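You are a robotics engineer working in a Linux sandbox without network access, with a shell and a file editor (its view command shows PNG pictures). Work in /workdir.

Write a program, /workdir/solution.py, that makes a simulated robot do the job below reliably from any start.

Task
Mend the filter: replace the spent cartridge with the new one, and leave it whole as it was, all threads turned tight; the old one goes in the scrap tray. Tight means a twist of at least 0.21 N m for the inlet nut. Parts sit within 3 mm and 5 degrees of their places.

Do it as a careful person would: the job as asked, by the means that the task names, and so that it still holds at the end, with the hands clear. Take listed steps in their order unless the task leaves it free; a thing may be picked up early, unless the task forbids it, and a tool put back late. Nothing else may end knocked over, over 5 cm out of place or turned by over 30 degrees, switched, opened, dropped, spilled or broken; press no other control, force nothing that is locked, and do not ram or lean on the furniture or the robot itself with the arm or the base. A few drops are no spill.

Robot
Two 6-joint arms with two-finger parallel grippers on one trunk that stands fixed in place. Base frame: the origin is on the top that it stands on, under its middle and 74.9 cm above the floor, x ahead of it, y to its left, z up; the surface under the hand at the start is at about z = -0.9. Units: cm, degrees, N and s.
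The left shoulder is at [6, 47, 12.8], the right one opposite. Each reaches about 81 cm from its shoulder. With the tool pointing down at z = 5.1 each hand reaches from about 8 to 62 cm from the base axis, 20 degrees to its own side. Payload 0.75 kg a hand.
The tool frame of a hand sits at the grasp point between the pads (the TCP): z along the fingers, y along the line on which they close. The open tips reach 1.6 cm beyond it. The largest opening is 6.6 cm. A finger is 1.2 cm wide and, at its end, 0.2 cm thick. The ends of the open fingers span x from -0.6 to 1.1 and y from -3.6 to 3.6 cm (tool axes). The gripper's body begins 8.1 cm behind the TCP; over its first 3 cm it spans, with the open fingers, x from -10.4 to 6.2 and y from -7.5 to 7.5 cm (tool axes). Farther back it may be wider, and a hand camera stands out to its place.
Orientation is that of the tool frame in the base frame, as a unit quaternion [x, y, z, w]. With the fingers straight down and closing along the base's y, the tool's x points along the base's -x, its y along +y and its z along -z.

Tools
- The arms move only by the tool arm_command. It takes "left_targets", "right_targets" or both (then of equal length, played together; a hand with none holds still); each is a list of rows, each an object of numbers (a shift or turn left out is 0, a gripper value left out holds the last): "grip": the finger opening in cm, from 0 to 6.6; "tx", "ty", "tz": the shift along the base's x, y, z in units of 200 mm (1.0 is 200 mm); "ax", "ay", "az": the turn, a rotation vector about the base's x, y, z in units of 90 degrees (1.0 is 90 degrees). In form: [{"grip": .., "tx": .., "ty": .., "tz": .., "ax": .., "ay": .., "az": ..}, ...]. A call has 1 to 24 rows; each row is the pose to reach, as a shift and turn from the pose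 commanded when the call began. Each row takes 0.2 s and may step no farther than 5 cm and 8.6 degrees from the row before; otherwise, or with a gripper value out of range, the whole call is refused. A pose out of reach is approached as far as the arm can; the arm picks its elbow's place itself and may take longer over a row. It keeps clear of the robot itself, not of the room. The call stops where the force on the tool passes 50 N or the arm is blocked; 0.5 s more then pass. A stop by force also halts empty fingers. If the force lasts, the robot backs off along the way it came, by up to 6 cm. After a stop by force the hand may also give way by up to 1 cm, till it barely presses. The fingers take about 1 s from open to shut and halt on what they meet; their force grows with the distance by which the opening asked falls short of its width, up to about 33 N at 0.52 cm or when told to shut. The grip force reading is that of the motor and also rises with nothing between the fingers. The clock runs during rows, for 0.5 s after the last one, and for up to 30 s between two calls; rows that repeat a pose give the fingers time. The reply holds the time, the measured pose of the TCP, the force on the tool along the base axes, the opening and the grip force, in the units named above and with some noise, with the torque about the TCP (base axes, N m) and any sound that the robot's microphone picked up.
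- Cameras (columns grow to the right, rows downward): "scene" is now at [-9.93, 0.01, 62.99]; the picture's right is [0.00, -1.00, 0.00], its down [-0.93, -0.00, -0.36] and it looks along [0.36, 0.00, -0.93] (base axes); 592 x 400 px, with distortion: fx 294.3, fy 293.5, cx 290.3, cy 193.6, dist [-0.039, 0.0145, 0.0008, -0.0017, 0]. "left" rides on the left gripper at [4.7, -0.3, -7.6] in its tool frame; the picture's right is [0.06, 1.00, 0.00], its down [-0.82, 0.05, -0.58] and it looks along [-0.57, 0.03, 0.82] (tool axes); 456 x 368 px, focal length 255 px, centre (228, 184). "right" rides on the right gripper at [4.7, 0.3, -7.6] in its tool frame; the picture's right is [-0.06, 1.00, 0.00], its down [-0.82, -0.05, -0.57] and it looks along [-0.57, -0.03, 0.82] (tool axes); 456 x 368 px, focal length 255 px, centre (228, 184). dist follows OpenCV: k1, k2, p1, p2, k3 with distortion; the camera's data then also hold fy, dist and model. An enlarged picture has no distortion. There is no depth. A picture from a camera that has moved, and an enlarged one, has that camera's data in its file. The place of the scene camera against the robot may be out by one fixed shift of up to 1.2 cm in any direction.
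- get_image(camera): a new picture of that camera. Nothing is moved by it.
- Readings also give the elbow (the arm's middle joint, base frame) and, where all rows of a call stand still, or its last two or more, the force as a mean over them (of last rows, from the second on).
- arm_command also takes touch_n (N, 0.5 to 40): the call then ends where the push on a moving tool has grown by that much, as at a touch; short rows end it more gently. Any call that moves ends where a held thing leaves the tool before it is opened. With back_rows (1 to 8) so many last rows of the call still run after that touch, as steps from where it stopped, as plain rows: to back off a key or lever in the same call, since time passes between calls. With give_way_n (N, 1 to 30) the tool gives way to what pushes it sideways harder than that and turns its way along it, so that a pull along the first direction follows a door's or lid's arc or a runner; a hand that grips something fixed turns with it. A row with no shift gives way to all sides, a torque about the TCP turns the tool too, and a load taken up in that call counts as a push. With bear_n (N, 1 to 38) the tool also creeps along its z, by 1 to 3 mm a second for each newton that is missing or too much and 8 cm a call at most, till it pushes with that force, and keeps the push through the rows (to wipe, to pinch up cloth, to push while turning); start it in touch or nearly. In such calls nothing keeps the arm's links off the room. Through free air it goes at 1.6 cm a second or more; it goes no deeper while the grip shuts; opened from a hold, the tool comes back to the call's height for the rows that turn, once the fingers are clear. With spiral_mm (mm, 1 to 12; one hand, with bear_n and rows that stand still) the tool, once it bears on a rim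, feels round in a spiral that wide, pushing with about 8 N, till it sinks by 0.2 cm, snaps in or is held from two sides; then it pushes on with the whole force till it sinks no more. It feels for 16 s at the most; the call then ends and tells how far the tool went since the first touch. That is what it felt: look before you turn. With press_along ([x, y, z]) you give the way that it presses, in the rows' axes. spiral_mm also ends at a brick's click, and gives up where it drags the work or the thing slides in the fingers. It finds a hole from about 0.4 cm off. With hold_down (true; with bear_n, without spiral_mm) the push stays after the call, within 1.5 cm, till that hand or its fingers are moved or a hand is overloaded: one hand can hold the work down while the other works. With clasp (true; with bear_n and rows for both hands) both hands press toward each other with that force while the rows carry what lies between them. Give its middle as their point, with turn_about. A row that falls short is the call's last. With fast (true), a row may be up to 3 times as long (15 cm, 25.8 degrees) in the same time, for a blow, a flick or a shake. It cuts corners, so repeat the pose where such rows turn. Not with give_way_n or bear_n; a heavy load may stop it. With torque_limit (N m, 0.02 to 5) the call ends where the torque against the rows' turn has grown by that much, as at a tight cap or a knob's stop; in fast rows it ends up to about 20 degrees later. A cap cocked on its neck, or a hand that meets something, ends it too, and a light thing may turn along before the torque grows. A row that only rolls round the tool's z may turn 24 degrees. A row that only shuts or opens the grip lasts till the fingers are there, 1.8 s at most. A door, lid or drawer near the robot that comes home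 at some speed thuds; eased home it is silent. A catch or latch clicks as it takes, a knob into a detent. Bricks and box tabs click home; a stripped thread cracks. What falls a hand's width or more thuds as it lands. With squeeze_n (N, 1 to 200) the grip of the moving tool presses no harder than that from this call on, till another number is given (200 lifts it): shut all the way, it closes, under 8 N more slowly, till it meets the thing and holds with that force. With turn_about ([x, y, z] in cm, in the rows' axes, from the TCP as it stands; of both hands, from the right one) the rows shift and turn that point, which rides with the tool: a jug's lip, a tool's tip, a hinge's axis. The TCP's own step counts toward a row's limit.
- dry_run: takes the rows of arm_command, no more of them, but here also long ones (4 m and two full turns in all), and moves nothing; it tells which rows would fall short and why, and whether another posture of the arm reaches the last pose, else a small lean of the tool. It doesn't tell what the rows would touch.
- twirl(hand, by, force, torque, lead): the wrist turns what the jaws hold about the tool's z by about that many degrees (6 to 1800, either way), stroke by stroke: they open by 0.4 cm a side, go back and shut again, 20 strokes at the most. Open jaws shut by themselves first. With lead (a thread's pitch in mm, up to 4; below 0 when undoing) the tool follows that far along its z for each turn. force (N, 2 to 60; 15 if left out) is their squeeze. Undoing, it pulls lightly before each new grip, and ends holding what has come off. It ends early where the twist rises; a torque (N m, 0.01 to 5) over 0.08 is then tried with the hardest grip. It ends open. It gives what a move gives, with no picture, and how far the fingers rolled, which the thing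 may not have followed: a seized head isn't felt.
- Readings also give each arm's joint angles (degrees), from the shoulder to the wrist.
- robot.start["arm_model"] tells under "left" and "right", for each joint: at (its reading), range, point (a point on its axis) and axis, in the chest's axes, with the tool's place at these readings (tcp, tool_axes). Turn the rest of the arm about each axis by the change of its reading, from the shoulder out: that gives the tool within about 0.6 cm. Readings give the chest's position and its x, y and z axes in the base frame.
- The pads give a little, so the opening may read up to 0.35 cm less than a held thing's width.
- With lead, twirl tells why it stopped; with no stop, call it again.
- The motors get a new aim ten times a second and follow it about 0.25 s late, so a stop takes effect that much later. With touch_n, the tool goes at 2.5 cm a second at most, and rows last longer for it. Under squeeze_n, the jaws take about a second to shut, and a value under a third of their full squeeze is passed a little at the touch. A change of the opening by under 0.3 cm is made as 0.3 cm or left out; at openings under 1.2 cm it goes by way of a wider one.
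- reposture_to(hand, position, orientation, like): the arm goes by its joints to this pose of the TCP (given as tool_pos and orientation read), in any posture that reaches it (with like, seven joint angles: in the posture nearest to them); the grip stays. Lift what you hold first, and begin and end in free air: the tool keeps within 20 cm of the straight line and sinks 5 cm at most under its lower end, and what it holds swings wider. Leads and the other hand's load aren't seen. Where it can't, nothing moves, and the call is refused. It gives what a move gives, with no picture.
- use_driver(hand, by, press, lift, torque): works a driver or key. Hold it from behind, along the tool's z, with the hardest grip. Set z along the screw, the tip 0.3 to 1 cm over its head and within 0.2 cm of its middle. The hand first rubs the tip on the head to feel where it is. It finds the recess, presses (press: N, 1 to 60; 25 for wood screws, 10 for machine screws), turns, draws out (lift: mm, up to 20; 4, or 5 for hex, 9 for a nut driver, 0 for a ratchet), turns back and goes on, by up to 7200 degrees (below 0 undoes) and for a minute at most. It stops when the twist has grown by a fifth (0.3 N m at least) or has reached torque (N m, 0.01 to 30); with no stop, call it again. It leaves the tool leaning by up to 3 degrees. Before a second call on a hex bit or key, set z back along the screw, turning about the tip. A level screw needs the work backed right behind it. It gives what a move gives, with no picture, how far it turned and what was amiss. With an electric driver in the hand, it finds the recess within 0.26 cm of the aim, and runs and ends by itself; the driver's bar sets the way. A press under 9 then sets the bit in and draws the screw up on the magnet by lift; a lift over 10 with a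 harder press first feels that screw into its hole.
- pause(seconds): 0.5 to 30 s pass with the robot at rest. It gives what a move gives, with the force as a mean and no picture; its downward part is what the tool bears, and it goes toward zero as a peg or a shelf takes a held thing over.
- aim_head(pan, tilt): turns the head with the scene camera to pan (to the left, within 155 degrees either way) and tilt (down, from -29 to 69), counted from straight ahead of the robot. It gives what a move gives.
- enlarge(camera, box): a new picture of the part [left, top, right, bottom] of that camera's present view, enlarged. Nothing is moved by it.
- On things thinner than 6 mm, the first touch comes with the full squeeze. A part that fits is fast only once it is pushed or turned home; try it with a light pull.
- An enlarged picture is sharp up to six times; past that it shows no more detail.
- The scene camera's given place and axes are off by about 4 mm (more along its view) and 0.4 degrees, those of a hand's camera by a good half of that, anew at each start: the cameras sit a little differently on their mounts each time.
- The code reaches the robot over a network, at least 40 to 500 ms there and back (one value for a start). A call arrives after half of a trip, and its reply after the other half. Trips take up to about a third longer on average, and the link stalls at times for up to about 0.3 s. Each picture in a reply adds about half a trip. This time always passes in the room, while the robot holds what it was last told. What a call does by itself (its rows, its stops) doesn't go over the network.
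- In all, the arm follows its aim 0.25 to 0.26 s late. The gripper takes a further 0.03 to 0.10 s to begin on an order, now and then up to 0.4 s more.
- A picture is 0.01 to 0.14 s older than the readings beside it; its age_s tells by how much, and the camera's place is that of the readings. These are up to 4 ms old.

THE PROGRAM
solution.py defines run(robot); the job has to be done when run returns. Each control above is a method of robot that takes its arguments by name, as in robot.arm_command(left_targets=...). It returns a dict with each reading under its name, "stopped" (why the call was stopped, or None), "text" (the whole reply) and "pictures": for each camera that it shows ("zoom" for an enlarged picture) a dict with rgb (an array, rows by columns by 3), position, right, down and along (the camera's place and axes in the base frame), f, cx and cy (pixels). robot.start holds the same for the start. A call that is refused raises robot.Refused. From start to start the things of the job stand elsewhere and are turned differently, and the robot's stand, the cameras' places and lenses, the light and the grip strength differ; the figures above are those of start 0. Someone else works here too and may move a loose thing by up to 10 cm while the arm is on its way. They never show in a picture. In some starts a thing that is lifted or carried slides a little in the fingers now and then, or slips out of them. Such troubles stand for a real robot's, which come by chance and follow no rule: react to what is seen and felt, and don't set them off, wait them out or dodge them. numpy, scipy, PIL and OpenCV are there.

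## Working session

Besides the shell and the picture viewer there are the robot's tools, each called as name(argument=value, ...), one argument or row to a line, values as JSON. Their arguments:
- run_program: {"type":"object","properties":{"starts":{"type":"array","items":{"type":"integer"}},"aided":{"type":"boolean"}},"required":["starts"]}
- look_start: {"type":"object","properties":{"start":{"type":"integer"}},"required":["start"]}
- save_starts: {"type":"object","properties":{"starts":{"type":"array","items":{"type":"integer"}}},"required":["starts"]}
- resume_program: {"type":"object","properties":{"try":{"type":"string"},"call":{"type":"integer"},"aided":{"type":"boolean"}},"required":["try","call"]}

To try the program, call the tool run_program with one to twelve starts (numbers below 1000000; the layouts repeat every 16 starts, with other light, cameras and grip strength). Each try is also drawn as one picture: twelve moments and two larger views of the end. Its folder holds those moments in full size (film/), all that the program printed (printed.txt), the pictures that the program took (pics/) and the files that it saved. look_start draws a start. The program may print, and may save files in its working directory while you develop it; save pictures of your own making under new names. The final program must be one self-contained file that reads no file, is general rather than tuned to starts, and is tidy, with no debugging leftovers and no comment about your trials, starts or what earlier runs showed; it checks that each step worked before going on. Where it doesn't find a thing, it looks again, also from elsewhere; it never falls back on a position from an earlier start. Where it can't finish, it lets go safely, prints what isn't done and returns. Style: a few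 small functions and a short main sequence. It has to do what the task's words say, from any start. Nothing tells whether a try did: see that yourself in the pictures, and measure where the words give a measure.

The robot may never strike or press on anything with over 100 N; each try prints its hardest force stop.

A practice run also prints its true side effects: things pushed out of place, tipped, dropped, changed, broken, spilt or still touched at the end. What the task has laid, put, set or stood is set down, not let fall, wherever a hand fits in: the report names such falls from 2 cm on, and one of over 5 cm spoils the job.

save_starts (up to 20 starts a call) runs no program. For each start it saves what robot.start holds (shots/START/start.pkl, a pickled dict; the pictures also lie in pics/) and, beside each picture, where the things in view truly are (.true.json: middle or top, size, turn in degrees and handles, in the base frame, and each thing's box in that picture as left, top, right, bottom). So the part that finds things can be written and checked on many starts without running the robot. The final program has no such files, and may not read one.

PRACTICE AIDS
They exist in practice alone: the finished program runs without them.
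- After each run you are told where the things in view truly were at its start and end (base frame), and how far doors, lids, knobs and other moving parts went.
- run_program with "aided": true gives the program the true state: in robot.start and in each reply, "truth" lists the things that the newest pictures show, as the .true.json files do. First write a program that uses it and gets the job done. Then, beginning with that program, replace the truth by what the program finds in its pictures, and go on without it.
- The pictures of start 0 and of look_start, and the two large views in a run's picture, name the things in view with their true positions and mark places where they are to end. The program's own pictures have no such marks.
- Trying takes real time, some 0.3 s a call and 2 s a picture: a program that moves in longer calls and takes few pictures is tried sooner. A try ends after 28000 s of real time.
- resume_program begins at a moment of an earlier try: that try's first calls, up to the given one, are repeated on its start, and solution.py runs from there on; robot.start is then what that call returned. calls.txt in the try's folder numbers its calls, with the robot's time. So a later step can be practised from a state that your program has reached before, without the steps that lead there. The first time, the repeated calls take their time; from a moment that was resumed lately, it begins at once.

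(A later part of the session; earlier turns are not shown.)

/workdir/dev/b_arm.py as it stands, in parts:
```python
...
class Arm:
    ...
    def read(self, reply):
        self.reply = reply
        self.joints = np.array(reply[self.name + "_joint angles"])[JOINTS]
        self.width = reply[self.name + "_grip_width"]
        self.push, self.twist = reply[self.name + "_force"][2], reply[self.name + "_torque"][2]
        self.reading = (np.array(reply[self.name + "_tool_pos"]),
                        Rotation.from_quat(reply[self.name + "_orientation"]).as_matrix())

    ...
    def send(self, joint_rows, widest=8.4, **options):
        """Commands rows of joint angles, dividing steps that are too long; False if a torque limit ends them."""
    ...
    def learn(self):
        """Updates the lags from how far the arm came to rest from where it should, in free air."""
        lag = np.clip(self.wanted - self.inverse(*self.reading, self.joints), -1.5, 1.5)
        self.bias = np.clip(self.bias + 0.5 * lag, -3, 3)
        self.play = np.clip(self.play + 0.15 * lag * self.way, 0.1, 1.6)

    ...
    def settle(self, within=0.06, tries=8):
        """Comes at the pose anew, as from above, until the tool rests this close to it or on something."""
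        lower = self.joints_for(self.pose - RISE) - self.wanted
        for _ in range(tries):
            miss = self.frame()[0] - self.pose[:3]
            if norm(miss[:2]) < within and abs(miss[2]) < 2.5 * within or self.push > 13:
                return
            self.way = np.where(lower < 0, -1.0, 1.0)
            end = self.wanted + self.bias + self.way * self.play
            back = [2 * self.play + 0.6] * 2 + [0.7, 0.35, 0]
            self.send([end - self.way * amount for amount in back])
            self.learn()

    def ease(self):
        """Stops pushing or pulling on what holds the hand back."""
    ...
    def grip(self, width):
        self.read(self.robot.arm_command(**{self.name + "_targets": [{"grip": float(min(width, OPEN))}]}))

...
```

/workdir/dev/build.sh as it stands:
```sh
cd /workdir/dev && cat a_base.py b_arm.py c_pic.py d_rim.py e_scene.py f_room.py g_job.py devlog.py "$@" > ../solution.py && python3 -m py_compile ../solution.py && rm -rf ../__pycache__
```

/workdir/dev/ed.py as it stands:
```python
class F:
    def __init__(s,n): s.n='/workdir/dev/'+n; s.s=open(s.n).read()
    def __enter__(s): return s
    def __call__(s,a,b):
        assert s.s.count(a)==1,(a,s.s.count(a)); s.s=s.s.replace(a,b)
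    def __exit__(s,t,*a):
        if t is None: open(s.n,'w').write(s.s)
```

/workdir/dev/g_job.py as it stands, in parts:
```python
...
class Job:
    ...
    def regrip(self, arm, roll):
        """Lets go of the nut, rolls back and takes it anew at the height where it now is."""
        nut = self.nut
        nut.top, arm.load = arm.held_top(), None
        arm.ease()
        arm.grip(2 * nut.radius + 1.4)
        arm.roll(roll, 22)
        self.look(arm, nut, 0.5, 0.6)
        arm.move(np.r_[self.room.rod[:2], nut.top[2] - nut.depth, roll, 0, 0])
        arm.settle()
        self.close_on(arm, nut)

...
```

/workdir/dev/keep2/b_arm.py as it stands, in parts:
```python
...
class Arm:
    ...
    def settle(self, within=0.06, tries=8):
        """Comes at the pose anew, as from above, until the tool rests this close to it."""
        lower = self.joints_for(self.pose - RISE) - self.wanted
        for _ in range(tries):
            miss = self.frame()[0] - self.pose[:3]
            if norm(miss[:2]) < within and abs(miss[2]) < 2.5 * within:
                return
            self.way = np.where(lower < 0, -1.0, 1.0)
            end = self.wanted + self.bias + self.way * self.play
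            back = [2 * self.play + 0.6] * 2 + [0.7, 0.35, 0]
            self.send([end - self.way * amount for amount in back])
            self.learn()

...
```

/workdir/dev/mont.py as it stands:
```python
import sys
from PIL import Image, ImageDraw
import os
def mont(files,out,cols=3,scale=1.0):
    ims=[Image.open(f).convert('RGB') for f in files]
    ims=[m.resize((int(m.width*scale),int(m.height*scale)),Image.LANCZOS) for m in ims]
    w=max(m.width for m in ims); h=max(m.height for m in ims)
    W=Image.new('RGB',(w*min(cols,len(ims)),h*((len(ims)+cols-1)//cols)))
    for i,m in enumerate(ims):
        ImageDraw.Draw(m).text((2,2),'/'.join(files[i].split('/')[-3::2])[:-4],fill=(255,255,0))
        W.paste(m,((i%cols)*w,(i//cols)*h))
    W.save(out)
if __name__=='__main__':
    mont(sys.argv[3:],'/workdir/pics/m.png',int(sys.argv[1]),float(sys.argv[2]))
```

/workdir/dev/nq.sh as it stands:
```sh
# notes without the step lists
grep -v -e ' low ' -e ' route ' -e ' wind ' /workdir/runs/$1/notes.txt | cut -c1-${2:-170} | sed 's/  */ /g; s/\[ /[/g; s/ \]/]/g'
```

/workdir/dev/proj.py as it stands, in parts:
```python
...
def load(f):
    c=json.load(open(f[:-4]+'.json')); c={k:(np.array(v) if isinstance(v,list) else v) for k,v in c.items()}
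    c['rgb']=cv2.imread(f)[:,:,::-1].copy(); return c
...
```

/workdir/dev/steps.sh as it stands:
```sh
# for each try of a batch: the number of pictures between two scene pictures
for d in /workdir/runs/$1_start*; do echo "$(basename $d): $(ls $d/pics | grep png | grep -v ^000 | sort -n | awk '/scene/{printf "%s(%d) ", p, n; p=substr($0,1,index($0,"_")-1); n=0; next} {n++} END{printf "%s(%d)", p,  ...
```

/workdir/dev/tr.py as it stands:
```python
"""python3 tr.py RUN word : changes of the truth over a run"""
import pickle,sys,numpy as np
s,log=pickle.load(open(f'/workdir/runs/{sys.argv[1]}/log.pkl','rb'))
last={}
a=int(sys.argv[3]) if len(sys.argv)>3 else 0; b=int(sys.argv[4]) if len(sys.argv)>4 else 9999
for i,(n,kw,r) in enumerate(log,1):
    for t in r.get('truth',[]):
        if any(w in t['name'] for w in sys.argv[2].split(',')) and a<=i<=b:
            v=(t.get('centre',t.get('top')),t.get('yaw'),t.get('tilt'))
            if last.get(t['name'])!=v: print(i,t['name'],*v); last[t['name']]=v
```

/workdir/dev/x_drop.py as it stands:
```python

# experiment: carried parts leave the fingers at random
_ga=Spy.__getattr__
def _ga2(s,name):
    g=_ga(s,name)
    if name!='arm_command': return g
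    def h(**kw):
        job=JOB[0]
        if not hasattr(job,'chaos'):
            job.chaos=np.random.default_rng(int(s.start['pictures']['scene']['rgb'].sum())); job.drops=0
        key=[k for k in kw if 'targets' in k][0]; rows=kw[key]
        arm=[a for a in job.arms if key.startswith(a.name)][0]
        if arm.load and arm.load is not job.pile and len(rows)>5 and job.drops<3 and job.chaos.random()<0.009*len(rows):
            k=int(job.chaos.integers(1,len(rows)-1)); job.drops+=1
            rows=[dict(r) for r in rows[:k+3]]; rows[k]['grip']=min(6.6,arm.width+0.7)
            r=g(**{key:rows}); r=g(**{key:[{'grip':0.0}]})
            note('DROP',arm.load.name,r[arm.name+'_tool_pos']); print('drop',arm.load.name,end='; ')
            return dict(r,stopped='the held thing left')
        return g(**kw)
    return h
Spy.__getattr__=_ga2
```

```bash
cd /workdir/dev; cat > /tmp/e.py <<'E'
from ed import F
with F('b_arm.py') as rep:
    rep(''' until the tool rests this close to it or on something."""''',''' until the tool rests this close to it."""')
''' [:-3])
    rep(''' < 2.5 * within or self.push > 13:''',''' < 2.5 * within:''')
    rep('''            self.send([end - self.way * amount for amount in back])
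            self.learn()
''','''            self.send([end - self.way * amount for amount in back])
            if self.push < 13:      # else it has come down on something
                self.learn()
''')
with F('g_job.py') as rep:
    rep('arm.grip(2 * nut.radius + 1.4)','arm.grip(2 * nut.radius + 2)')
E
PYTHONPATH=. python3 /tmp/e.py; grep -n "def settle" -A14 b_arm.py; sh build.sh x_drop.py
```

```text
144:    def settle(self, within=0.06, tries=8):
145-        """Comes at the pose anew, as from above, until the tool rests this close to it."""
146-        lower = self.joints_for(self.pose - RISE) - self.wanted
147-        for _ in range(tries):
148-            miss = self.frame()[0] - self.pose[:3]
149-            if norm(miss[:2]) < within and abs(miss[2]) < 2.5 * within:
150-                return
151-            self.way = np.where(lower < 0, -1.0, 1.0)
152-            end = self.wanted + self.bias + self.way * self.play
153-            back = [2 * self.play + 0.6] * 2 + [0.7, 0.35, 0]
154-            self.send([end - self.way * amount for amount in back])
155-            if self.push < 13:      # else it has come down on something
156-                self.learn()
157-
158-    def ease(self):
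```

run_program(
  starts=[320,321,322,323,324,325,326,327,328,329,330,332],
  aided=true,
)

```text
start 320: the program ran to its end; ended at 1217 s after 663 calls; force stops 0; side effects: none; picture: runs/071_start320/film.png
truly, at the start (base frame, cm): new cartridge middle [9.6, -3.0, 0.9], turned 155.0 degrees; filter housing middle [9.9, 11.0, 7.5], turned -100.0 degrees; inlet nut middle [9.9, 11.0, 13.3], turned -94.0 degrees; scrap top [1.1, -23.0, -0.5], turned -100.0 degrees; leaflet middle [32.3, -2.2, 13.2], turned -84.0 degrees
truly, at the end (base frame, cm): outlet screen middle [10.0, 11.0, 3.5], turned -99.0 degrees; new cartridge middle [9.9, 11.0, 5.7], turned -130.0 degrees; mineral bead cup middle [-1.4, 18.6, 0.1], turned -153.0 degrees; sediment pad middle [9.9, 11.0, 8.0], turned -97.0 degrees; inlet screen middle [9.9, 11.1, 9.1], turned -159.0 degrees; filter housing middle [8.4, 26.1, 3.6], turned -100.0 degrees; inlet nut middle [-1.6, 22.2, 0.3], turned 86.0 degrees; spent cartridge middle [1.3, -22.7, 1.3], turned 153.0 degrees; scrap top [1.1, -22.8, -0.5], turned -100.0 degrees
drop spent cartridge; drop spent cartridge; drop spent cartridge; Stopped, as a ring of the pile is lost. Not done: pile of rings fitted to the filter; housing fitted to the filter; inlet nut fitted to the filter.

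start 321: the program ran to its end; ended at 910 s after 542 calls; force stops 0; side effects: none; picture: runs/071_start321/film.png
truly, at the start (base frame, cm): new cartridge middle [8.6, -9.6, 1.2], turned -152.0 degrees; filter housing middle [17.4, 9.0, 7.8], turned -94.0 degrees; inlet nut middle [17.4, 9.0, 13.7], turned 126.0 degrees; scrap top [12.1, -25.8, -0.2], turned -94.0 degrees; leaflet middle [44.8, 6.5, 13.4], turned -114.0 degrees; scrap tray middle [12.1, -25.8, 1.1], turned -94.0 degrees
truly, at the end (base frame, cm): filter housing middle [17.3, 9.0, 7.8], turned -98.0 degrees; inlet nut middle [17.4, 9.0, 13.4], turned -160.0 degrees; spent cartridge middle [11.4, -26.1, 1.6], turned -51.0 degrees; scrap top [12.1, -25.8, -0.2], turned -94.0 degrees; scrap tray middle [12.1, -25.8, 1.1], turned -94.0 degrees
drop housing; The filter is mended.

start 322: the program ran to its end; ended at 1037 s after 528 calls; force stops 1, the hardest at 50 N; side effects: none; picture: runs/071_start322/film.png
truly, at the start (base frame, cm): new cartridge middle [9.3, -7.4, 1.3], turned -179.0 degrees; filter housing middle [12.4, 10.3, 8.2], turned -90.0 degrees; inlet nut middle [12.4, 10.3, 14.2], turned -90.0 degrees; scrap top [9.2, -24.6, -0.2], turned -90.0 degrees; leaflet middle [33.6, 14.0, 13.4], turned -75.0 degrees; scrap tray middle [9.2, -24.6, 1.2], turned -90.0 degrees
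truly, at the end (base frame, cm): outlet screen middle [12.4, 10.3, 4.0], turned -92.0 degrees; mineral bead cup middle [11.9, 28.3, 0.4], turned -112.0 degrees; sediment pad middle [11.8, 28.6, 2.0], turned -110.0 degrees; inlet screen middle [8.5, 33.7, -0.1], turned -82.0 degrees; filter housing middle [-3.9, 14.0, 4.1], turned -147.0 degrees; inlet nut middle [4.0, 24.1, 0.7], turned -21.0 degrees; spent cartridge middle [8.6, -24.5, 1.7], turned -151.0 degrees; scrap top [9.2, -24.6, -0.2], turned -90.0 degrees; leaflet middle [33.6, 14.0, 13.4], turned -75.0 degrees; scrap tray middle [9.2, -24.6, 1.2], turned -90.0 degrees
drop new cartridge; Stopped, as the new cartridge is not where it was. Not done: new cartridge fitted to the filter; pile of rings fitted to the filter; housing fitted to the filter; inlet nut fitted to the filter.

start 323: the program ran to its end; ended at 2783 s after 1430 calls; force stops 2, the hardest at 50 N; side effects: none; picture: runs/071_start323/film.png
truly, at the start (base frame, cm): new cartridge middle [16.7, -8.2, 1.0], turned 142.0 degrees; filter housing middle [14.4, 8.7, 7.7], turned -99.0 degrees; inlet nut middle [14.4, 8.7, 13.5], turned 56.0 degrees; scrap top [5.8, -25.4, -0.5], turned -99.0 degrees; leaflet middle [44.2, 17.0, 11.6], turned -104.0 degrees; scrap tray middle [5.8, -25.4, 0.8], turned -99.0 degrees
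truly, at the end (base frame, cm): filter housing middle [14.4, 8.6, 7.7], turned -136.0 degrees; inlet nut middle [14.4, 8.7, 13.4], turned 5.0 degrees; spent cartridge middle [6.6, -27.5, 1.3], turned -134.0 degrees; scrap top [5.8, -25.3, -0.5], turned -99.0 degrees; leaflet middle [44.2, 17.0, 11.6], turned -104.0 degrees; scrap tray middle [5.8, -25.3, 0.8], turned -99.0 degrees
drop housing; drop spent cartridge; drop new cartridge; The filter is mended.

start 324: the program ran to its end; ended at 1064 s after 600 calls; force stops 0; side effects: none; picture: runs/071_start324/film.png
truly, at the start (base frame, cm): new cartridge middle [8.3, -9.4, 1.8], turned 59.0 degrees; filter housing middle [10.7, 9.0, 8.7], turned -96.0 degrees; inlet nut middle [10.7, 9.0, 14.9], turned -139.0 degrees; scrap top [4.3, -25.5, 0.4], turned -96.0 degrees; leaflet middle [35.3, -0.8, 13.3], turned -84.0 degrees; scrap tray middle [4.3, -25.5, 1.8], turned -96.0 degrees
truly, at the end (base frame, cm): filter housing middle [10.7, 9.0, 8.7], turned -96.0 degrees; inlet nut middle [10.7, 9.0, 14.6], turned 112.0 degrees; spent cartridge middle [4.5, -24.4, 2.2], turned -117.0 degrees; scrap top [4.3, -25.3, 0.4], turned -96.0 degrees; scrap tray middle [4.3, -25.3, 1.8], turned -96.0 degrees
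The filter is mended.

start 325: the program ran to its end; ended at 1199 s after 695 calls; force stops 0; side effects: none; picture: runs/071_start325/film.png
truly, at the start (base frame, cm): new cartridge middle [27.8, 7.3, 0.9], turned -83.0 degrees; filter housing middle [19.8, 11.9, 7.6], turned -93.0 degrees; inlet nut middle [19.8, 11.9, 13.7], turned 64.0 degrees; scrap top [15.2, -22.9, -0.6], turned -93.0 degrees; leaflet middle [43.9, -2.3, 11.5], turned -89.0 degrees; scrap tray middle [15.2, -22.9, 0.7], turned -93.0 degrees
truly, at the end (base frame, cm): new cartridge middle [19.7, 11.9, 5.8], turned -106.0 degrees; filter housing middle [19.7, 11.9, 7.6], turned -135.0 degrees; inlet nut middle [19.8, 11.9, 13.5], turned 166.0 degrees; spent cartridge middle [14.5, -22.8, 1.3], turned -143.0 degrees; scrap top [15.2, -22.9, -0.6], turned -93.0 degrees; scrap tray middle [15.2, -22.9, 0.7], turned -93.0 degrees
drop inlet nut; drop inlet nut; The filter is mended.

start 326: the program ran to its end; ended at 818 s after 495 calls; force stops 0; side effects: none; picture: runs/071_start326/film.png
truly, at the start (base frame, cm): new cartridge middle [12.8, -8.5, 1.2], turned -123.0 degrees; filter housing middle [12.6, 12.6, 8.2], turned -100.0 degrees; inlet nut middle [12.6, 12.6, 14.5], turned -37.0 degrees; scrap top [3.7, -21.4, -0.3], turned -100.0 degrees; leaflet middle [39.3, 14.1, 12.4], turned -118.0 degrees
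truly, at the end (base frame, cm): outlet screen middle [12.6, 12.6, 3.9], turned -103.0 degrees; new cartridge middle [10.6, 31.6, 1.2], turned -119.0 degrees; mineral bead cup middle [27.1, 33.9, 0.3], turned -52.0 degrees; sediment pad middle [27.1, 33.9, 1.9], turned -52.0 degrees; inlet screen middle [27.1, 33.9, 3.0], turned -52.0 degrees; filter housing middle [5.5, 30.8, 4.0], turned -96.0 degrees; inlet nut middle [19.1, 27.7, 0.6], turned -161.0 degrees; spent cartridge middle [3.8, -21.1, 1.6], turned -115.0 degrees; scrap top [3.7, -21.3, -0.3], turned -100.0 degrees; leaflet middle [39.3, 14.1, 12.4], turned -118.0 degrees
drop spent cartridge; drop spent cartridge; drop new cartridge; Stopped, as no hand can get at the new cartridge. Not done: new cartridge fitted to the filter; pile of rings fitted to the filter; housing fitted to the filter; inlet nut fitted to the filter.

start 327: the program ran to its end; ended at 1043 s after 625 calls; force stops 0; side effects: none; picture: runs/071_start327/film.png
truly, at the start (base frame, cm): new cartridge middle [23.7, 7.1, 1.7], turned -136.0 degrees; filter housing middle [13.4, 8.3, 8.6], turned -78.0 degrees; inlet nut middle [13.4, 8.3, 14.6], turned 46.0 degrees; scrap top [22.2, -12.8, 0.3], turned -163.0 degrees; leaflet middle [45.1, 18.4, 13.7], turned -73.0 degrees; scrap tray middle [22.2, -12.8, 1.5], turned -163.0 degrees
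truly, at the end (base frame, cm): filter housing middle [13.4, 8.4, 8.6], turned -80.0 degrees; inlet nut middle [13.4, 8.3, 14.5], turned 6.0 degrees; spent cartridge middle [21.6, -12.3, 2.1], turned -96.0 degrees; scrap top [22.2, -12.7, 0.3], turned -163.0 degrees; leaflet middle [45.1, 18.4, 13.7], turned -73.0 degrees; scrap tray middle [22.2, -12.7, 1.5], turned -163.0 degrees
The filter is mended.

start 328: the program ran to its end; ended at 1057 s after 584 calls; force stops 0; side effects: none; picture: runs/071_start328/film.png
truly, at the start (base frame, cm): new cartridge middle [17.5, 6.9, 1.8], turned -60.0 degrees; filter housing middle [13.8, -11.4, 8.8], turned 100.0 degrees; inlet nut middle [13.8, -11.4, 14.8], turned 40.0 degrees; scrap top [10.4, 23.6, 0.4], turned 100.0 degrees; scrap tray middle [10.4, 23.6, 1.7], turned 100.0 degrees
truly, at the end (base frame, cm): filter housing middle [13.8, -11.3, 8.8], turned 83.0 degrees; inlet nut middle [13.8, -11.4, 14.7], turned -75.0 degrees; spent cartridge middle [10.5, 22.9, 2.2], turned 59.0 degrees; scrap top [10.4, 23.5, 0.4], turned 100.0 degrees; scrap tray middle [10.4, 23.5, 1.7], turned 100.0 degrees
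drop housing; drop housing; The filter is mended.

start 329: the program ran to its end; ended at 1313 s after 754 calls; force stops 0; side effects: none; picture: runs/071_start329/film.png
truly, at the start (base frame, cm): new cartridge middle [5.6, -9.0, 0.9], turned -131.0 degrees; filter housing middle [8.6, 4.4, 7.5], turned -93.0 degrees; inlet nut middle [8.6, 4.4, 13.3], turned 14.0 degrees; scrap top [1.7, -23.3, -0.5], turned -102.0 degrees; leaflet middle [24.5, -1.5, 11.6], turned -100.0 degrees; scrap tray middle [1.7, -23.3, 0.7], turned -102.0 degrees
truly, at the end (base frame, cm): outlet screen middle [8.6, 4.4, 3.5], turned -93.0 degrees; new cartridge middle [8.6, 4.5, 5.8], turned -159.0 degrees; filter housing middle [8.6, 4.5, 7.5], turned -108.0 degrees; inlet nut middle [8.6, 4.4, 13.2], turned -73.0 degrees; spent cartridge middle [1.6, -23.5, 1.3], turned -35.0 degrees; scrap top [1.7, -23.3, -0.5], turned -102.0 degrees
drop housing; drop housing; drop spent cartridge; The filter is mended.

start 330: the program ran to its end; ended at 961 s after 600 calls; force stops 0; side effects: none; picture: runs/071_start330/film.png
truly, at the start (base frame, cm): new cartridge middle [11.0, 4.1, 1.1], turned 127.0 degrees; filter housing middle [20.3, 10.6, 7.7], turned -96.0 degrees; inlet nut middle [20.3, 10.6, 13.4], turned 51.0 degrees; scrap top [7.6, -17.1, -0.2], turned 76.0 degrees; leaflet middle [39.9, -4.1, 12.5], turned -98.0 degrees
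truly, at the end (base frame, cm): filter housing middle [20.3, 10.6, 7.7], turned -96.0 degrees; inlet nut middle [20.3, 10.6, 13.3], turned -28.0 degrees; spent cartridge middle [8.1, -17.1, 1.5], turned -116.0 degrees; scrap top [7.6, -17.3, -0.2], turned 76.0 degrees
The filter is mended.

start 332: the program ran to its end; ended at 1300 s after 771 calls; force stops 0; side effects: none; picture: runs/071_start332/film.png
truly, at the start (base frame, cm): new cartridge middle [-4.9, -14.2, 0.9], turned 50.0 degrees; filter housing middle [5.1, 9.0, 7.7], turned -93.0 degrees; inlet nut middle [5.1, 9.0, 13.5], turned -93.0 degrees; scrap top [0.4, -25.8, -0.5], turned -93.0 degrees; leaflet middle [24.5, 9.2, 12.8], turned -102.0 degrees; scrap tray middle [0.4, -25.8, 0.8], turned -93.0 degrees
truly, at the end (base frame, cm): filter housing middle [5.2, 8.9, 7.7], turned -95.0 degrees; inlet nut middle [5.1, 9.0, 13.5], turned -68.0 degrees; spent cartridge middle [-1.1, -24.9, 1.3], turned -137.0 degrees; scrap top [0.4, -25.8, -0.5], turned -93.0 degrees; leaflet middle [24.5, 9.2, 12.8], turned -102.0 degrees
drop spent cartridge; The filter is mended.
```

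```bash
cd /workdir/dev; sh nq.sh 071_start320 130 | grep -e pile -e SOUND -e MISSED -e LOCATED | grep -v -e 'spot.*1.20 .* 1\.[0-9]*$' -e 'held thing' | tail -24; for w in cup pad "inlet screen"; do python3 tr.py 071_start320 "$w" 1 700 | awk '{printf "%s:%s%s%s/%s ",$1,$(NF-4),$(NF-3),$(NF-2),$NF}' | tr ' ' '\n' | awk -F: '$1>200' | head -16 | tr '\n' ' '; echo; done
```

```text
[153] plan pile of rings [2.45] left [9.65 10.86 9.62 0. 0. 0.] [-6. 14. 1.32 0. 0. 0.] True
[155] look pile of rings [9.64 10.83 11.4] [-0.01 -0.03 -0.02] 1.24
[157] grasp pile of rings [-0.08 -0.02 -0.11 0.21 -0.08 0.25] 3.95 4.20
[159] in hand pile of rings [-0.02 -0.05 -0.18] [0.79 0.41 0.] 1.39 [1.33] 3.95
[162] in hand pile of rings [-0.04 -0. 0.05] [-0.33 0.25 -0.] 1.50 [1.35] 3.95
[168] down pile of rings [-0.03 -0.12 0.04 -0.08 0.23 -0.29]
[172] look pile of rings [-5.97 13.95 3.13] [0.06 0.06 -0.03] 1.64
[212] SOUND ['heard: thud']
[259] MISSED the spent cartridge is not where it was
[336] MISSED the spent cartridge is not where it was
[346] LOCATED spent cartridge [29.93 26.32 2.77]
[370] spot pile of rings 1.20 [-5.25 14.91 0.44] [0.72 0.96 -2.69] 0.42
[371] spot pile of rings 11 [-5. 16.36 1.36] [0.97 2.41 -1.76] 1.33
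[371] LOCATED pile of rings [-5.17 15.89 3.12]
[408] MISSED the spent cartridge is not where it was
[612] plan pile of rings [7.45 0.01] left [-5.17 15.89 1.32 0. 0. 0.] [9.65 10.86 9.62 0. 0. 0.] True
[614] look pile of rings [-5.65 15.86 3.14] [-0.48 -0.03 0.01] 1.53
[618] grasp pile of rings [0.09 -0.11 0.07 0.03 0.08 -0.01] 3.78 4.20
[620] in hand pile of rings [-0.04 0.13 -0.06] [0.43 0.5 0.] 1.40 [0.05] 3.78
[622] SOUND ['heard: thud']
[623] in hand pile of rings [-0.01 0. 0.03] [0.67 -0.07 0.01] 1.35 [0.52] 3.78
[655] thread pile of rings [-0.08 -0.08 -7.48 -0.04 0.37 0.1] -1.68
[659] look pile of rings [9.72 11.04 10.2] [0.14 0.25 -0.74] 0.56
[660] seated pile of rings [0.07 0.18 -1.22]
360:[-5.4,14.9,0.1]/0 618:[-5.5,15.0,0.1]/0 619:[-5.5,15.1,2.9]/0 620:[-5.5,15.0,2.9]/0 621:[-5.5,15.0,4.9]/0 622:[-1.4,18.6,0.1]/0 
360:[-5.2,16.1,1.5]/0 618:[-5.1,16.1,1.5]/0 619:[-5.1,16.2,4.4]/0 620:[-5.1,16.1,4.4]/0 621:[-5.2,16.1,6.4]/0 622:[9.3,14.9,17.7]/1 624:[9.9,11.0,16.9]/1 625:[9.6,11.0,16.9]/1 626:[9.8,11.1,17.0]/1 627:[9.9,11.0,17.0]/1 628:[9.9,11.1,16.6]/1 629:[9.9,11.1,16.3]/1 630:[9.9,11.1,16.2]/1 631:[9.9,11.1,15.8]/1 632:[9.9,11.1,15.6]/1 633:[9.9,11.1,15.3]/1 
360:[-5.2,16.1,2.6]/0 618:[-5.1,16.1,2.6]/0 619:[-5.1,16.2,5.4]/0 620:[-5.1,16.1,5.5]/0 621:[-5.2,16.1,7.4]/0 622:[9.2,14.9,18.8]/1 624:[9.9,11.0,17.9]/1 625:[9.6,11.0,17.9]/1 626:[9.8,11.0,18.0]/1 627:[9.9,11.0,18.0]/1 628:[9.8,11.1,17.6]/1 629:[9.8,11.1,17.4]/1 630:[9.8,11.0,17.2]/1 631:[9.8,11.1,16.8]/1 632:[9.8,11.1,16.6]/1 633:[9.8,11.1,16.3]/1 
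```

```bash
cd /workdir/dev; sh final.sh; awk 'length>120' ../solution.py; cp ../solution.py final_v4.py; mkdir -p keep4; cp a_base.py b_arm.py c_pic.py d_rim.py e_scene.py f_room.py g_job.py keep4/; diff final_v3.py final_v4.py | grep -c '^>'; grep -n -i -e truth -e 'open(' -e pickle ../solution.py
```

```text
0
1318 ../solution.py
31
```

run_program(
  starts=[5004,5005,5006,5007,5008,5009,5010,5011,5012,5013,5014,5015],
)

```text
start 5004: the program ran to its end; ended at 1406 s after 871 calls; force stops 0; side effects: none; picture: runs/072_start5004/film.png
truly, at the start (base frame, cm): new cartridge middle [-4.9, -14.2, 0.9], turned 50.0 degrees; filter housing middle [5.1, 9.0, 7.7], turned -93.0 degrees; inlet nut middle [5.1, 9.0, 13.5], turned -93.0 degrees; scrap top [0.4, -25.8, -0.5], turned -93.0 degrees; leaflet middle [24.5, 9.2, 12.8], turned -102.0 degrees; scrap tray middle [0.4, -25.8, 0.8], turned -93.0 degrees
truly, at the end (base frame, cm): filter housing middle [5.1, 8.9, 7.7], turned -92.0 degrees; inlet nut middle [5.1, 9.0, 13.5], turned -84.0 degrees; spent cartridge middle [0.7, -25.3, 1.3], turned -34.0 degrees; scrap top [0.4, -25.8, -0.5], turned -93.0 degrees; leaflet middle [24.5, 9.2, 12.8], turned -102.0 degrees
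The filter is mended.

start 5005: the program ran to its end; ended at 928 s after 591 calls; force stops 0; side effects: none; picture: runs/072_start5005/film.png
truly, at the start (base frame, cm): new cartridge middle [21.3, -5.0, 1.2], turned -69.0 degrees; filter housing middle [13.2, 5.4, 7.8], turned -102.0 degrees; inlet nut middle [13.2, 5.4, 13.5], turned -5.0 degrees; scrap top [2.9, -28.1, -0.1], turned -102.0 degrees; leaflet middle [45.1, -2.5, 12.3], turned -102.0 degrees; scrap tray middle [2.9, -28.1, 1.2], turned -102.0 degrees
truly, at the end (base frame, cm): new cartridge middle [13.2, 5.4, 6.0], turned -75.0 degrees; filter housing middle [13.2, 5.4, 7.8], turned -104.0 degrees; inlet nut middle [13.2, 5.4, 13.5], turned -14.0 degrees; spent cartridge middle [3.0, -27.7, 1.6], turned -86.0 degrees; scrap top [2.8, -27.9, -0.1], turned -102.0 degrees; scrap tray middle [2.8, -27.9, 1.2], turned -102.0 degrees
The filter is mended.

start 5006: the program ran to its end; ended at 1006 s after 594 calls; force stops 0; side effects: none; picture: runs/072_start5006/film.png
truly, at the start (base frame, cm): new cartridge middle [18.6, 11.9, 1.0], turned 135.0 degrees; filter housing middle [12.1, -9.1, 7.7], turned 102.0 degrees; inlet nut middle [12.1, -9.1, 13.6], turned 7.0 degrees; scrap top [8.0, 25.8, -0.4], turned 102.0 degrees; scrap tray middle [8.0, 25.8, 1.0], turned 102.0 degrees
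truly, at the end (base frame, cm): filter housing middle [12.1, -9.0, 7.7], turned -150.0 degrees; inlet nut middle [12.1, -9.1, 13.5], turned 172.0 degrees; spent cartridge middle [7.8, 25.1, 1.4], turned 146.0 degrees; scrap top [8.0, 25.8, -0.4], turned 102.0 degrees; scrap tray middle [8.0, 25.8, 1.0], turned 102.0 degrees
The filter is mended.

start 5007: the program ran to its end; ended at 939 s after 568 calls; force stops 0; side effects: none; picture: runs/072_start5007/film.png
truly, at the start (base frame, cm): new cartridge middle [24.9, 11.4, 1.3], turned 72.0 degrees; filter housing middle [14.9, 10.0, 8.0], turned -101.0 degrees; inlet nut middle [14.9, 10.0, 13.7], turned -101.0 degrees; scrap top [5.3, -23.8, -0.1], turned -101.0 degrees; leaflet middle [42.1, -2.1, 12.4], turned -114.0 degrees; scrap tray middle [5.3, -23.8, 1.2], turned -101.0 degrees
truly, at the end (base frame, cm): new cartridge middle [14.9, 10.0, 6.2], turned -2.0 degrees; filter housing middle [14.9, 10.0, 8.0], turned -101.0 degrees; inlet nut middle [14.9, 10.0, 13.7], turned -64.0 degrees; spent cartridge middle [4.9, -23.7, 1.7], turned -149.0 degrees; scrap top [5.4, -23.7, -0.1], turned -101.0 degrees; scrap tray middle [5.4, -23.7, 1.2], turned -101.0 degrees
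The filter is mended.

start 5008: the program ran to its end; ended at 995 s after 624 calls; force stops 0; side effects: none; picture: runs/072_start5008/film.png
truly, at the start (base frame, cm): new cartridge middle [9.6, -3.0, 0.9], turned 155.0 degrees; filter housing middle [9.9, 11.0, 7.5], turned -100.0 degrees; inlet nut middle [9.9, 11.0, 13.3], turned -94.0 degrees; scrap top [1.1, -23.0, -0.5], turned -100.0 degrees
truly, at the end (base frame, cm): filter housing middle [10.0, 11.1, 7.5], turned -107.0 degrees; inlet nut middle [9.9, 11.0, 13.2], turned 84.0 degrees; spent cartridge middle [0.6, -22.6, 1.3], turned -128.0 degrees; scrap top [1.2, -22.9, -0.5], turned -100.0 degrees
The filter is mended.

start 5009: the program ran to its end; ended at 1082 s after 620 calls; force stops 0; side effects: none; picture: runs/072_start5009/film.png
truly, at the start (base frame, cm): new cartridge middle [8.6, -9.6, 1.2], turned -152.0 degrees; filter housing middle [17.4, 9.0, 7.8], turned -94.0 degrees; inlet nut middle [17.4, 9.0, 13.7], turned 126.0 degrees; scrap top [12.1, -25.8, -0.2], turned -94.0 degrees; leaflet middle [44.8, 6.5, 13.4], turned -114.0 degrees; scrap tray middle [12.1, -25.8, 1.1], turned -94.0 degrees
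truly, at the end (base frame, cm): filter housing middle [17.3, 8.9, 7.8], turned -95.0 degrees; inlet nut middle [17.4, 9.0, 13.4], turned -161.0 degrees; spent cartridge middle [11.8, -25.4, 1.6], turned -142.0 degrees; scrap top [12.1, -25.6, -0.2], turned -94.0 degrees; scrap tray middle [12.1, -25.6, 1.1], turned -94.0 degrees
The filter is mended.

start 5010: the program ran to its end; ended at 1061 s after 565 calls; force stops 0; side effects: none; picture: runs/072_start5010/film.png
truly, at the start (base frame, cm): new cartridge middle [9.3, -7.4, 1.3], turned -179.0 degrees; filter housing middle [12.4, 10.3, 8.2], turned -90.0 degrees; inlet nut middle [12.4, 10.3, 14.2], turned -90.0 degrees; scrap top [9.2, -24.6, -0.2], turned -90.0 degrees; leaflet middle [33.6, 14.0, 13.4], turned -75.0 degrees; scrap tray middle [9.2, -24.6, 1.2], turned -90.0 degrees
truly, at the end (base frame, cm): filter housing middle [12.4, 10.3, 8.2], turned -90.0 degrees; inlet nut middle [12.4, 10.3, 14.2], turned 142.0 degrees; spent cartridge middle [8.8, -24.5, 1.7], turned -27.0 degrees; scrap top [9.2, -24.6, -0.2], turned -90.0 degrees; leaflet middle [33.6, 14.0, 13.4], turned -75.0 degrees; scrap tray middle [9.2, -24.6, 1.2], turned -90.0 degrees
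The filter is mended.

start 5011: the program ran to its end; ended at 1169 s after 609 calls; force stops 0; side effects: none; picture: runs/072_start5011/film.png
truly, at the start (base frame, cm): new cartridge middle [16.7, -8.2, 1.0], turned 142.0 degrees; filter housing middle [14.4, 8.7, 7.7], turned -99.0 degrees; inlet nut middle [14.4, 8.7, 13.5], turned 56.0 degrees; scrap top [5.8, -25.4, -0.5], turned -99.0 degrees; leaflet middle [44.2, 17.0, 11.6], turned -104.0 degrees; scrap tray middle [5.8, -25.4, 0.8], turned -99.0 degrees
truly, at the end (base frame, cm): filter housing middle [14.4, 8.7, 7.7], turned -101.0 degrees; inlet nut middle [14.4, 8.7, 13.4], turned 115.0 degrees; spent cartridge middle [6.1, -25.0, 1.3], turned -46.0 degrees; scrap top [5.8, -25.3, -0.5], turned -99.0 degrees; leaflet middle [44.2, 17.0, 11.6], turned -104.0 degrees; scrap tray middle [5.8, -25.3, 0.8], turned -99.0 degrees
The filter is mended.

start 5012: the program ran to its end; ended at 1214 s after 627 calls; force stops 0; side effects: none; picture: runs/072_start5012/film.png
truly, at the start (base frame, cm): new cartridge middle [8.3, -9.4, 1.8], turned 59.0 degrees; filter housing middle [10.7, 9.0, 8.7], turned -96.0 degrees; inlet nut middle [10.7, 9.0, 14.9], turned -139.0 degrees; scrap top [4.3, -25.5, 0.4], turned -96.0 degrees; leaflet middle [35.3, -0.8, 13.3], turned -84.0 degrees; scrap tray middle [4.3, -25.5, 1.8], turned -96.0 degrees
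truly, at the end (base frame, cm): filter housing middle [10.7, 9.1, 8.7], turned -80.0 degrees; inlet nut middle [10.7, 9.0, 14.6], turned 118.0 degrees; spent cartridge middle [4.7, -24.7, 2.2], turned -133.0 degrees; scrap top [4.3, -25.5, 0.4], turned -96.0 degrees; scrap tray middle [4.3, -25.5, 1.8], turned -96.0 degrees
The filter is mended.

start 5013: the program ran to its end; ended at 1012 s after 600 calls; force stops 0; side effects: none; picture: runs/072_start5013/film.png
truly, at the start (base frame, cm): new cartridge middle [27.8, 7.3, 0.9], turned -83.0 degrees; filter housing middle [19.8, 11.9, 7.6], turned -93.0 degrees; inlet nut middle [19.8, 11.9, 13.7], turned 64.0 degrees; scrap top [15.2, -22.9, -0.6], turned -93.0 degrees; leaflet middle [43.9, -2.3, 11.5], turned -89.0 degrees; scrap tray middle [15.2, -22.9, 0.7], turned -93.0 degrees
truly, at the end (base frame, cm): new cartridge middle [19.8, 11.9, 5.8], turned -106.0 degrees; filter housing middle [19.8, 11.9, 7.6], turned -93.0 degrees; inlet nut middle [19.8, 11.9, 13.5], turned -175.0 degrees; spent cartridge middle [14.0, -22.8, 1.3], turned -141.0 degrees; scrap top [15.2, -22.9, -0.6], turned -93.0 degrees; scrap tray middle [15.2, -22.9, 0.7], turned -93.0 degrees
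The filter is mended.

start 5014: the program ran to its end; ended at 1102 s after 619 calls; force stops 0; side effects: none; picture: runs/072_start5014/film.png
truly, at the start (base frame, cm): new cartridge middle [12.8, -8.5, 1.2], turned -123.0 degrees; filter housing middle [12.6, 12.6, 8.2], turned -100.0 degrees; inlet nut middle [12.6, 12.6, 14.5], turned -37.0 degrees; scrap top [3.7, -21.4, -0.3], turned -100.0 degrees; leaflet middle [39.3, 14.1, 12.4], turned -118.0 degrees
truly, at the end (base frame, cm): filter housing middle [12.6, 12.7, 8.2], turned -101.0 degrees; inlet nut middle [12.6, 12.6, 14.2], turned -40.0 degrees; spent cartridge middle [3.7, -20.7, 1.6], turned -133.0 degrees; scrap top [3.7, -21.4, -0.3], turned -100.0 degrees; leaflet middle [39.3, 14.1, 12.4], turned -118.0 degrees; scrap tray middle [3.7, -21.4, 1.0], turned -100.0 degrees
The filter is mended.

start 5015: the program ran to its end; ended at 1070 s after 637 calls; force stops 0; side effects: none; picture: runs/072_start5015/film.png
truly, at the start (base frame, cm): new cartridge middle [23.7, 7.1, 1.7], turned -136.0 degrees; filter housing middle [13.4, 8.3, 8.6], turned -78.0 degrees; inlet nut middle [13.4, 8.3, 14.6], turned 46.0 degrees; scrap top [22.2, -12.8, 0.3], turned -163.0 degrees; leaflet middle [45.1, 18.4, 13.7], turned -73.0 degrees; scrap tray middle [22.2, -12.8, 1.5], turned -163.0 degrees
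truly, at the end (base frame, cm): new cartridge middle [13.3, 8.4, 6.8], turned 167.0 degrees; filter housing middle [13.3, 8.4, 8.6], turned -78.0 degrees; inlet nut middle [13.4, 8.3, 14.5], turned -22.0 degrees; spent cartridge middle [22.0, -12.1, 2.1], turned -96.0 degrees; scrap top [22.2, -12.8, 0.3], turned -163.0 degrees; leaflet middle [45.1, 18.4, 13.7], turned -73.0 degrees; scrap tray middle [22.2, -12.8, 1.5], turned -163.0 degrees
The filter is mended.
```

```bash
cd /workdir/dev; sh steps.sh 072 | sed 's/072_start//; s/[0-9]*(/(/g'; cat > t34.py <<'E'
import pickle,numpy as np,re,sys
for run in sys.argv[1:]:
    d='/workdir/runs/'+run; start,log=pickle.load(open(d+'/log.pkl','rb')); notes=open(d+'/notes.txt').read()
    c=int(re.findall(r'\[(\d+)\] thread inlet nut',notes)[-1])
    T=[(i,t['turn'] if 'turn' in t else [v for k,v in t.items() if 'turn' in k or 'yaw' in k][0],t['centre'][2]) for i,(n,k,r) in enumerate(log) for t in r.get('truth',[]) if 'inlet nut' in t['name'] and i>=c-1]
    y=np.unwrap([t[1] for t in T],period=360)
    print(run,'put on at',y[0],T[0][2],'ends',T[-1][1],T[-1][2],'turned',y[-1]-y[0],re.findall(r'tight (.*)',notes)[-1])
E
python3 t34.py 066_start293 067_start309 071_start325 066_start291 067_start307 071_start323 067_start308 066_start292 068_start313 070_start313 067_start304
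```

```text
5004: (20) (6) (7) (19) (9) (9) (8) (7) (3) (3) (22) (1)
5005: (10) (6) (7) (19) (9) (8) (8) (13) (1)
5006: (11) (6) (7) (19) (9) (8) (7) (15) (1)
5007: (11) (6) (7) (19) (9) (8) (7) (14) (1)
5008: (10) (6) (7) (19) (9) (8) (9) (14) (1)
5009: (9) (6) (7) (19) (9) (9) (3) (2) (0) (5) (7) (13) (1)
5010: (12) (6) (7) (19) (9) (8) (7) (15) (1)
5011: (11) (6) (7) (19) (9) (8) (8) (14) (1)
5012: (11) (6) (7) (19) (9) (8) (7) (16) (1)
5013: (10) (6) (7) (19) (9) (8) (7) (3) (3) (14) (1)
5014: (10) (6) (7) (19) (9) (8) (7) (17) (1)
5015: (12) (6) (7) (19) (9) (8) (7) (16) (1)
066_start293 put on at 65.0 14.4 ends -48.0 13.5 turned -2273.0 [0.54]
067_start309 put on at 66.0 14.5 ends -57.0 13.5 turned -2283.0 [0.42 0.55]
071_start325 put on at -76.0 14.4 ends 166.0 13.5 turned -2278.0 [0.33 0.32 0.29 0.22 0.13 0.21 0.29 0.38 0.43 0.5 ]
066_start291 put on at -3.0 14.2 ends 110.0 13.4 turned -2047.0 [0.23 0.35 0.39 0.54]
067_start307 put on at -55.0 14.2 ends 53.0 13.4 turned -2052.0 [0.22 0.32 0.46]
071_start323 put on at -101.0 14.2 ends 5.0 13.4 turned -2054.0 [0.12 0.1  0.14 0.2  0.28 0.31 0.31 0.39 0.41 0.5 ]
067_start308 put on at 157.0 15.6 ends 109.0 14.6 turned -2568.0 [0.49]
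066_start292 put on at -38.0 15.6 ends -93.0 14.6 turned -2575.0 [0.53]
068_start313 put on at -72.0 13.9 ends -57.0 13.2 turned -1785.0 [0.32 0.26 0.23 0.13 0.16 0.27 0.39 0.5 ]
070_start313 put on at -132.0 13.9 ends -124.0 13.2 turned -1792.0 [0.47]
067_start304 put on at -102.0 13.9 ends 52.0 13.2 turned -2006.0 [0.43 0.56]
```

```bash
cd /workdir/dev; for s in 5008 5013; do tail -14 ../runs/072_start$s/calls.txt | awk '{printf "%s:%s:%s ",$1,$2,substr($4,1,3)}'; echo; done; sh steps.sh 072 | grep -e 5004 -e 5009 -e 5013; ls ../runs/072_start5009/pics | grep png | sort -n | awk -F_ '$1>340 && $1<480' | tr '\n' ' '
```

```text
611:976.0:arm 612:977.5:arm 613:979.1:arm 614:980.2:arm 615:981.0:arm 616:981.9:arm 617:983.5:arm 618:984.6:arm 619:984.7:enl 620:990.2:arm 621:993.5:arm 622:994.6:aim 623:994.6:get 624:994.7:enl 
587:992.3:arm 588:994.0:arm 589:995.6:arm 590:996.9:arm 591:997.7:arm 592:998.8:arm 593:1000.4:arm 594:1001.4:arm 595:1001.5:enl 596:1007.1:arm 597:1010.2:arm 598:1011.3:aim 599:1011.4:get 600:1011.6:enl 
072_start5004: 056(20) 291(6) 315(7) 342(19) 409(9) 436(9) 506(8) 563(7) 629(3) 638(3) 643(22) 923(1)
072_start5009: 057(9) 146(6) 172(7) 199(19) 273(9) 343(9) 430(3) 435(2) 439(0) 441(5) 489(7) 546(13) 668(1)
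072_start5013: 056(10) 179(6) 205(7) 233(19) 304(9) 371(8) 423(7) 482(3) 491(3) 496(14) 652(1)
343_scene.png 344_zoom.png 345_zoom.png 346_zoom.png 347_zoom.png 349_zoom.png 353_zoom.png 356_zoom.png 379_zoom.png 424_zoom.png 430_scene.png 431_zoom.png 432_zoom.png 433_zoom.png 435_scene.png 436_zoom.png 437_zoom.png 439_scene.png 441_scene.png 442_zoom.png 444_zoom.png 448_zoom.png 451_zoom.png 
```

```bash
cd /workdir/dev; P=../runs/072_start5009/pics; A=../runs/072_start5004/pics; B=../runs/072_start5013/pics; python3 mont.py 4 0.55 $P/356_zoom.png $P/424_zoom.png $P/448_zoom.png $(ls $P/48[0-8]_zoom.png | tail -1) $A/629_scene.png $A/638_scene.png $B/482_scene.png $B/491_scene.png; cat > ../solution.py <<'E'
def run(robot):
    for hand in ("left", "right"):
        print(hand, robot.start[hand + "_torque"], robot.start[hand + "_grip_width"])
E
```

```text
(no output)
```

View /workdir/pics/m.png

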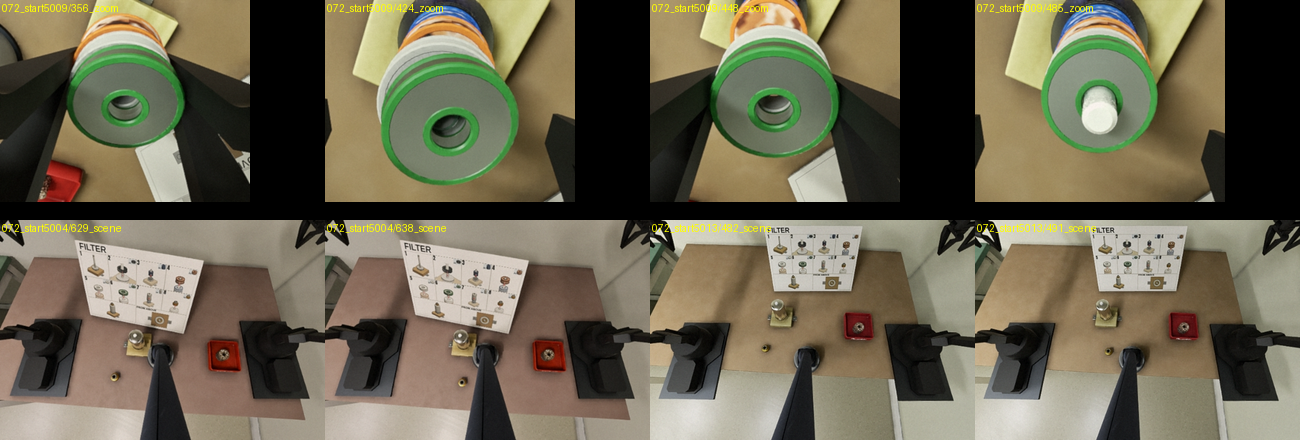

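resume_program(
  try="072_start5008",
  call=615,
)

```text
start 5008: the program ran to its end; ended at 981 s after 0 calls; force stops 0; side effects: sf nut is still touched; picture: runs/073_start5008/film.png
truly, at the start (base frame, cm): new cartridge middle [9.6, -3.0, 0.9], turned 155.0 degrees; filter housing middle [9.9, 11.0, 7.5], turned -100.0 degrees; inlet nut middle [9.9, 11.0, 13.3], turned -94.0 degrees; scrap top [1.1, -23.0, -0.5], turned -100.0 degrees
truly, at the end (base frame, cm): filter housing middle [10.0, 11.1, 7.5], turned -107.0 degrees; inlet nut middle [9.9, 11.0, 13.2], turned 84.0 degrees; spent cartridge middle [0.6, -22.6, 1.3], turned -128.0 degrees; scrap top [1.2, -22.9, -0.5], turned -100.0 degrees; leaflet middle [32.3, -2.2, 13.2], turned -84.0 degrees; scrap tray middle [1.2, -22.9, 0.9], turned -100.0 degrees
left [0.11, -0.22, 0.57] 2.81
right [0.07, -0.25, 0.03] 6.61
```

resume_program(
  try="072_start5013",
  call=591,
)

```text
start 5013: the program ran to its end; ended at 998 s after 0 calls; force stops 0; side effects: sf nut is still touched; picture: runs/074_start5013/film.png
truly, at the start (base frame, cm): new cartridge middle [27.8, 7.3, 0.9], turned -83.0 degrees; filter housing middle [19.8, 11.9, 7.6], turned -93.0 degrees; inlet nut middle [19.8, 11.9, 13.7], turned 64.0 degrees; scrap top [15.2, -22.9, -0.6], turned -93.0 degrees; leaflet middle [43.9, -2.3, 11.5], turned -89.0 degrees; scrap tray middle [15.2, -22.9, 0.7], turned -93.0 degrees
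truly, at the end (base frame, cm): new cartridge middle [19.8, 11.9, 5.8], turned -106.0 degrees; filter housing middle [19.8, 11.9, 7.6], turned -93.0 degrees; inlet nut middle [19.8, 11.9, 13.5], turned -175.0 degrees; spent cartridge middle [14.0, -22.8, 1.3], turned -141.0 degrees; scrap top [15.2, -22.9, -0.6], turned -93.0 degrees; leaflet middle [43.9, -2.3, 11.5], turned -89.0 degrees; scrap tray middle [15.2, -22.9, 0.7], turned -93.0 degrees
left [-0.29, -0.02, 0.46] 2.87
right [0.1, -0.16, 0.06] 6.61
```

```bash
cd /workdir/dev; cp final_v4.py ../solution.py; cmp ../solution.py ../runs/072_start5008/solution.py && echo "final restored"
```

```text
final restored
```

```bash
cd /workdir; cmp solution.py dev/final_v4.py && echo same; wc -l solution.py; ls; ls -d */ | tail -20; grep -n "open(\|pickle\|truth\|imwrite\|\.save(" solution.py
```

```text
same
1318 solution.py
dev
pics
runs
scenes
shots
solution.py
start0
dev/
pics/
runs/
scenes/
shots/
start0/
```

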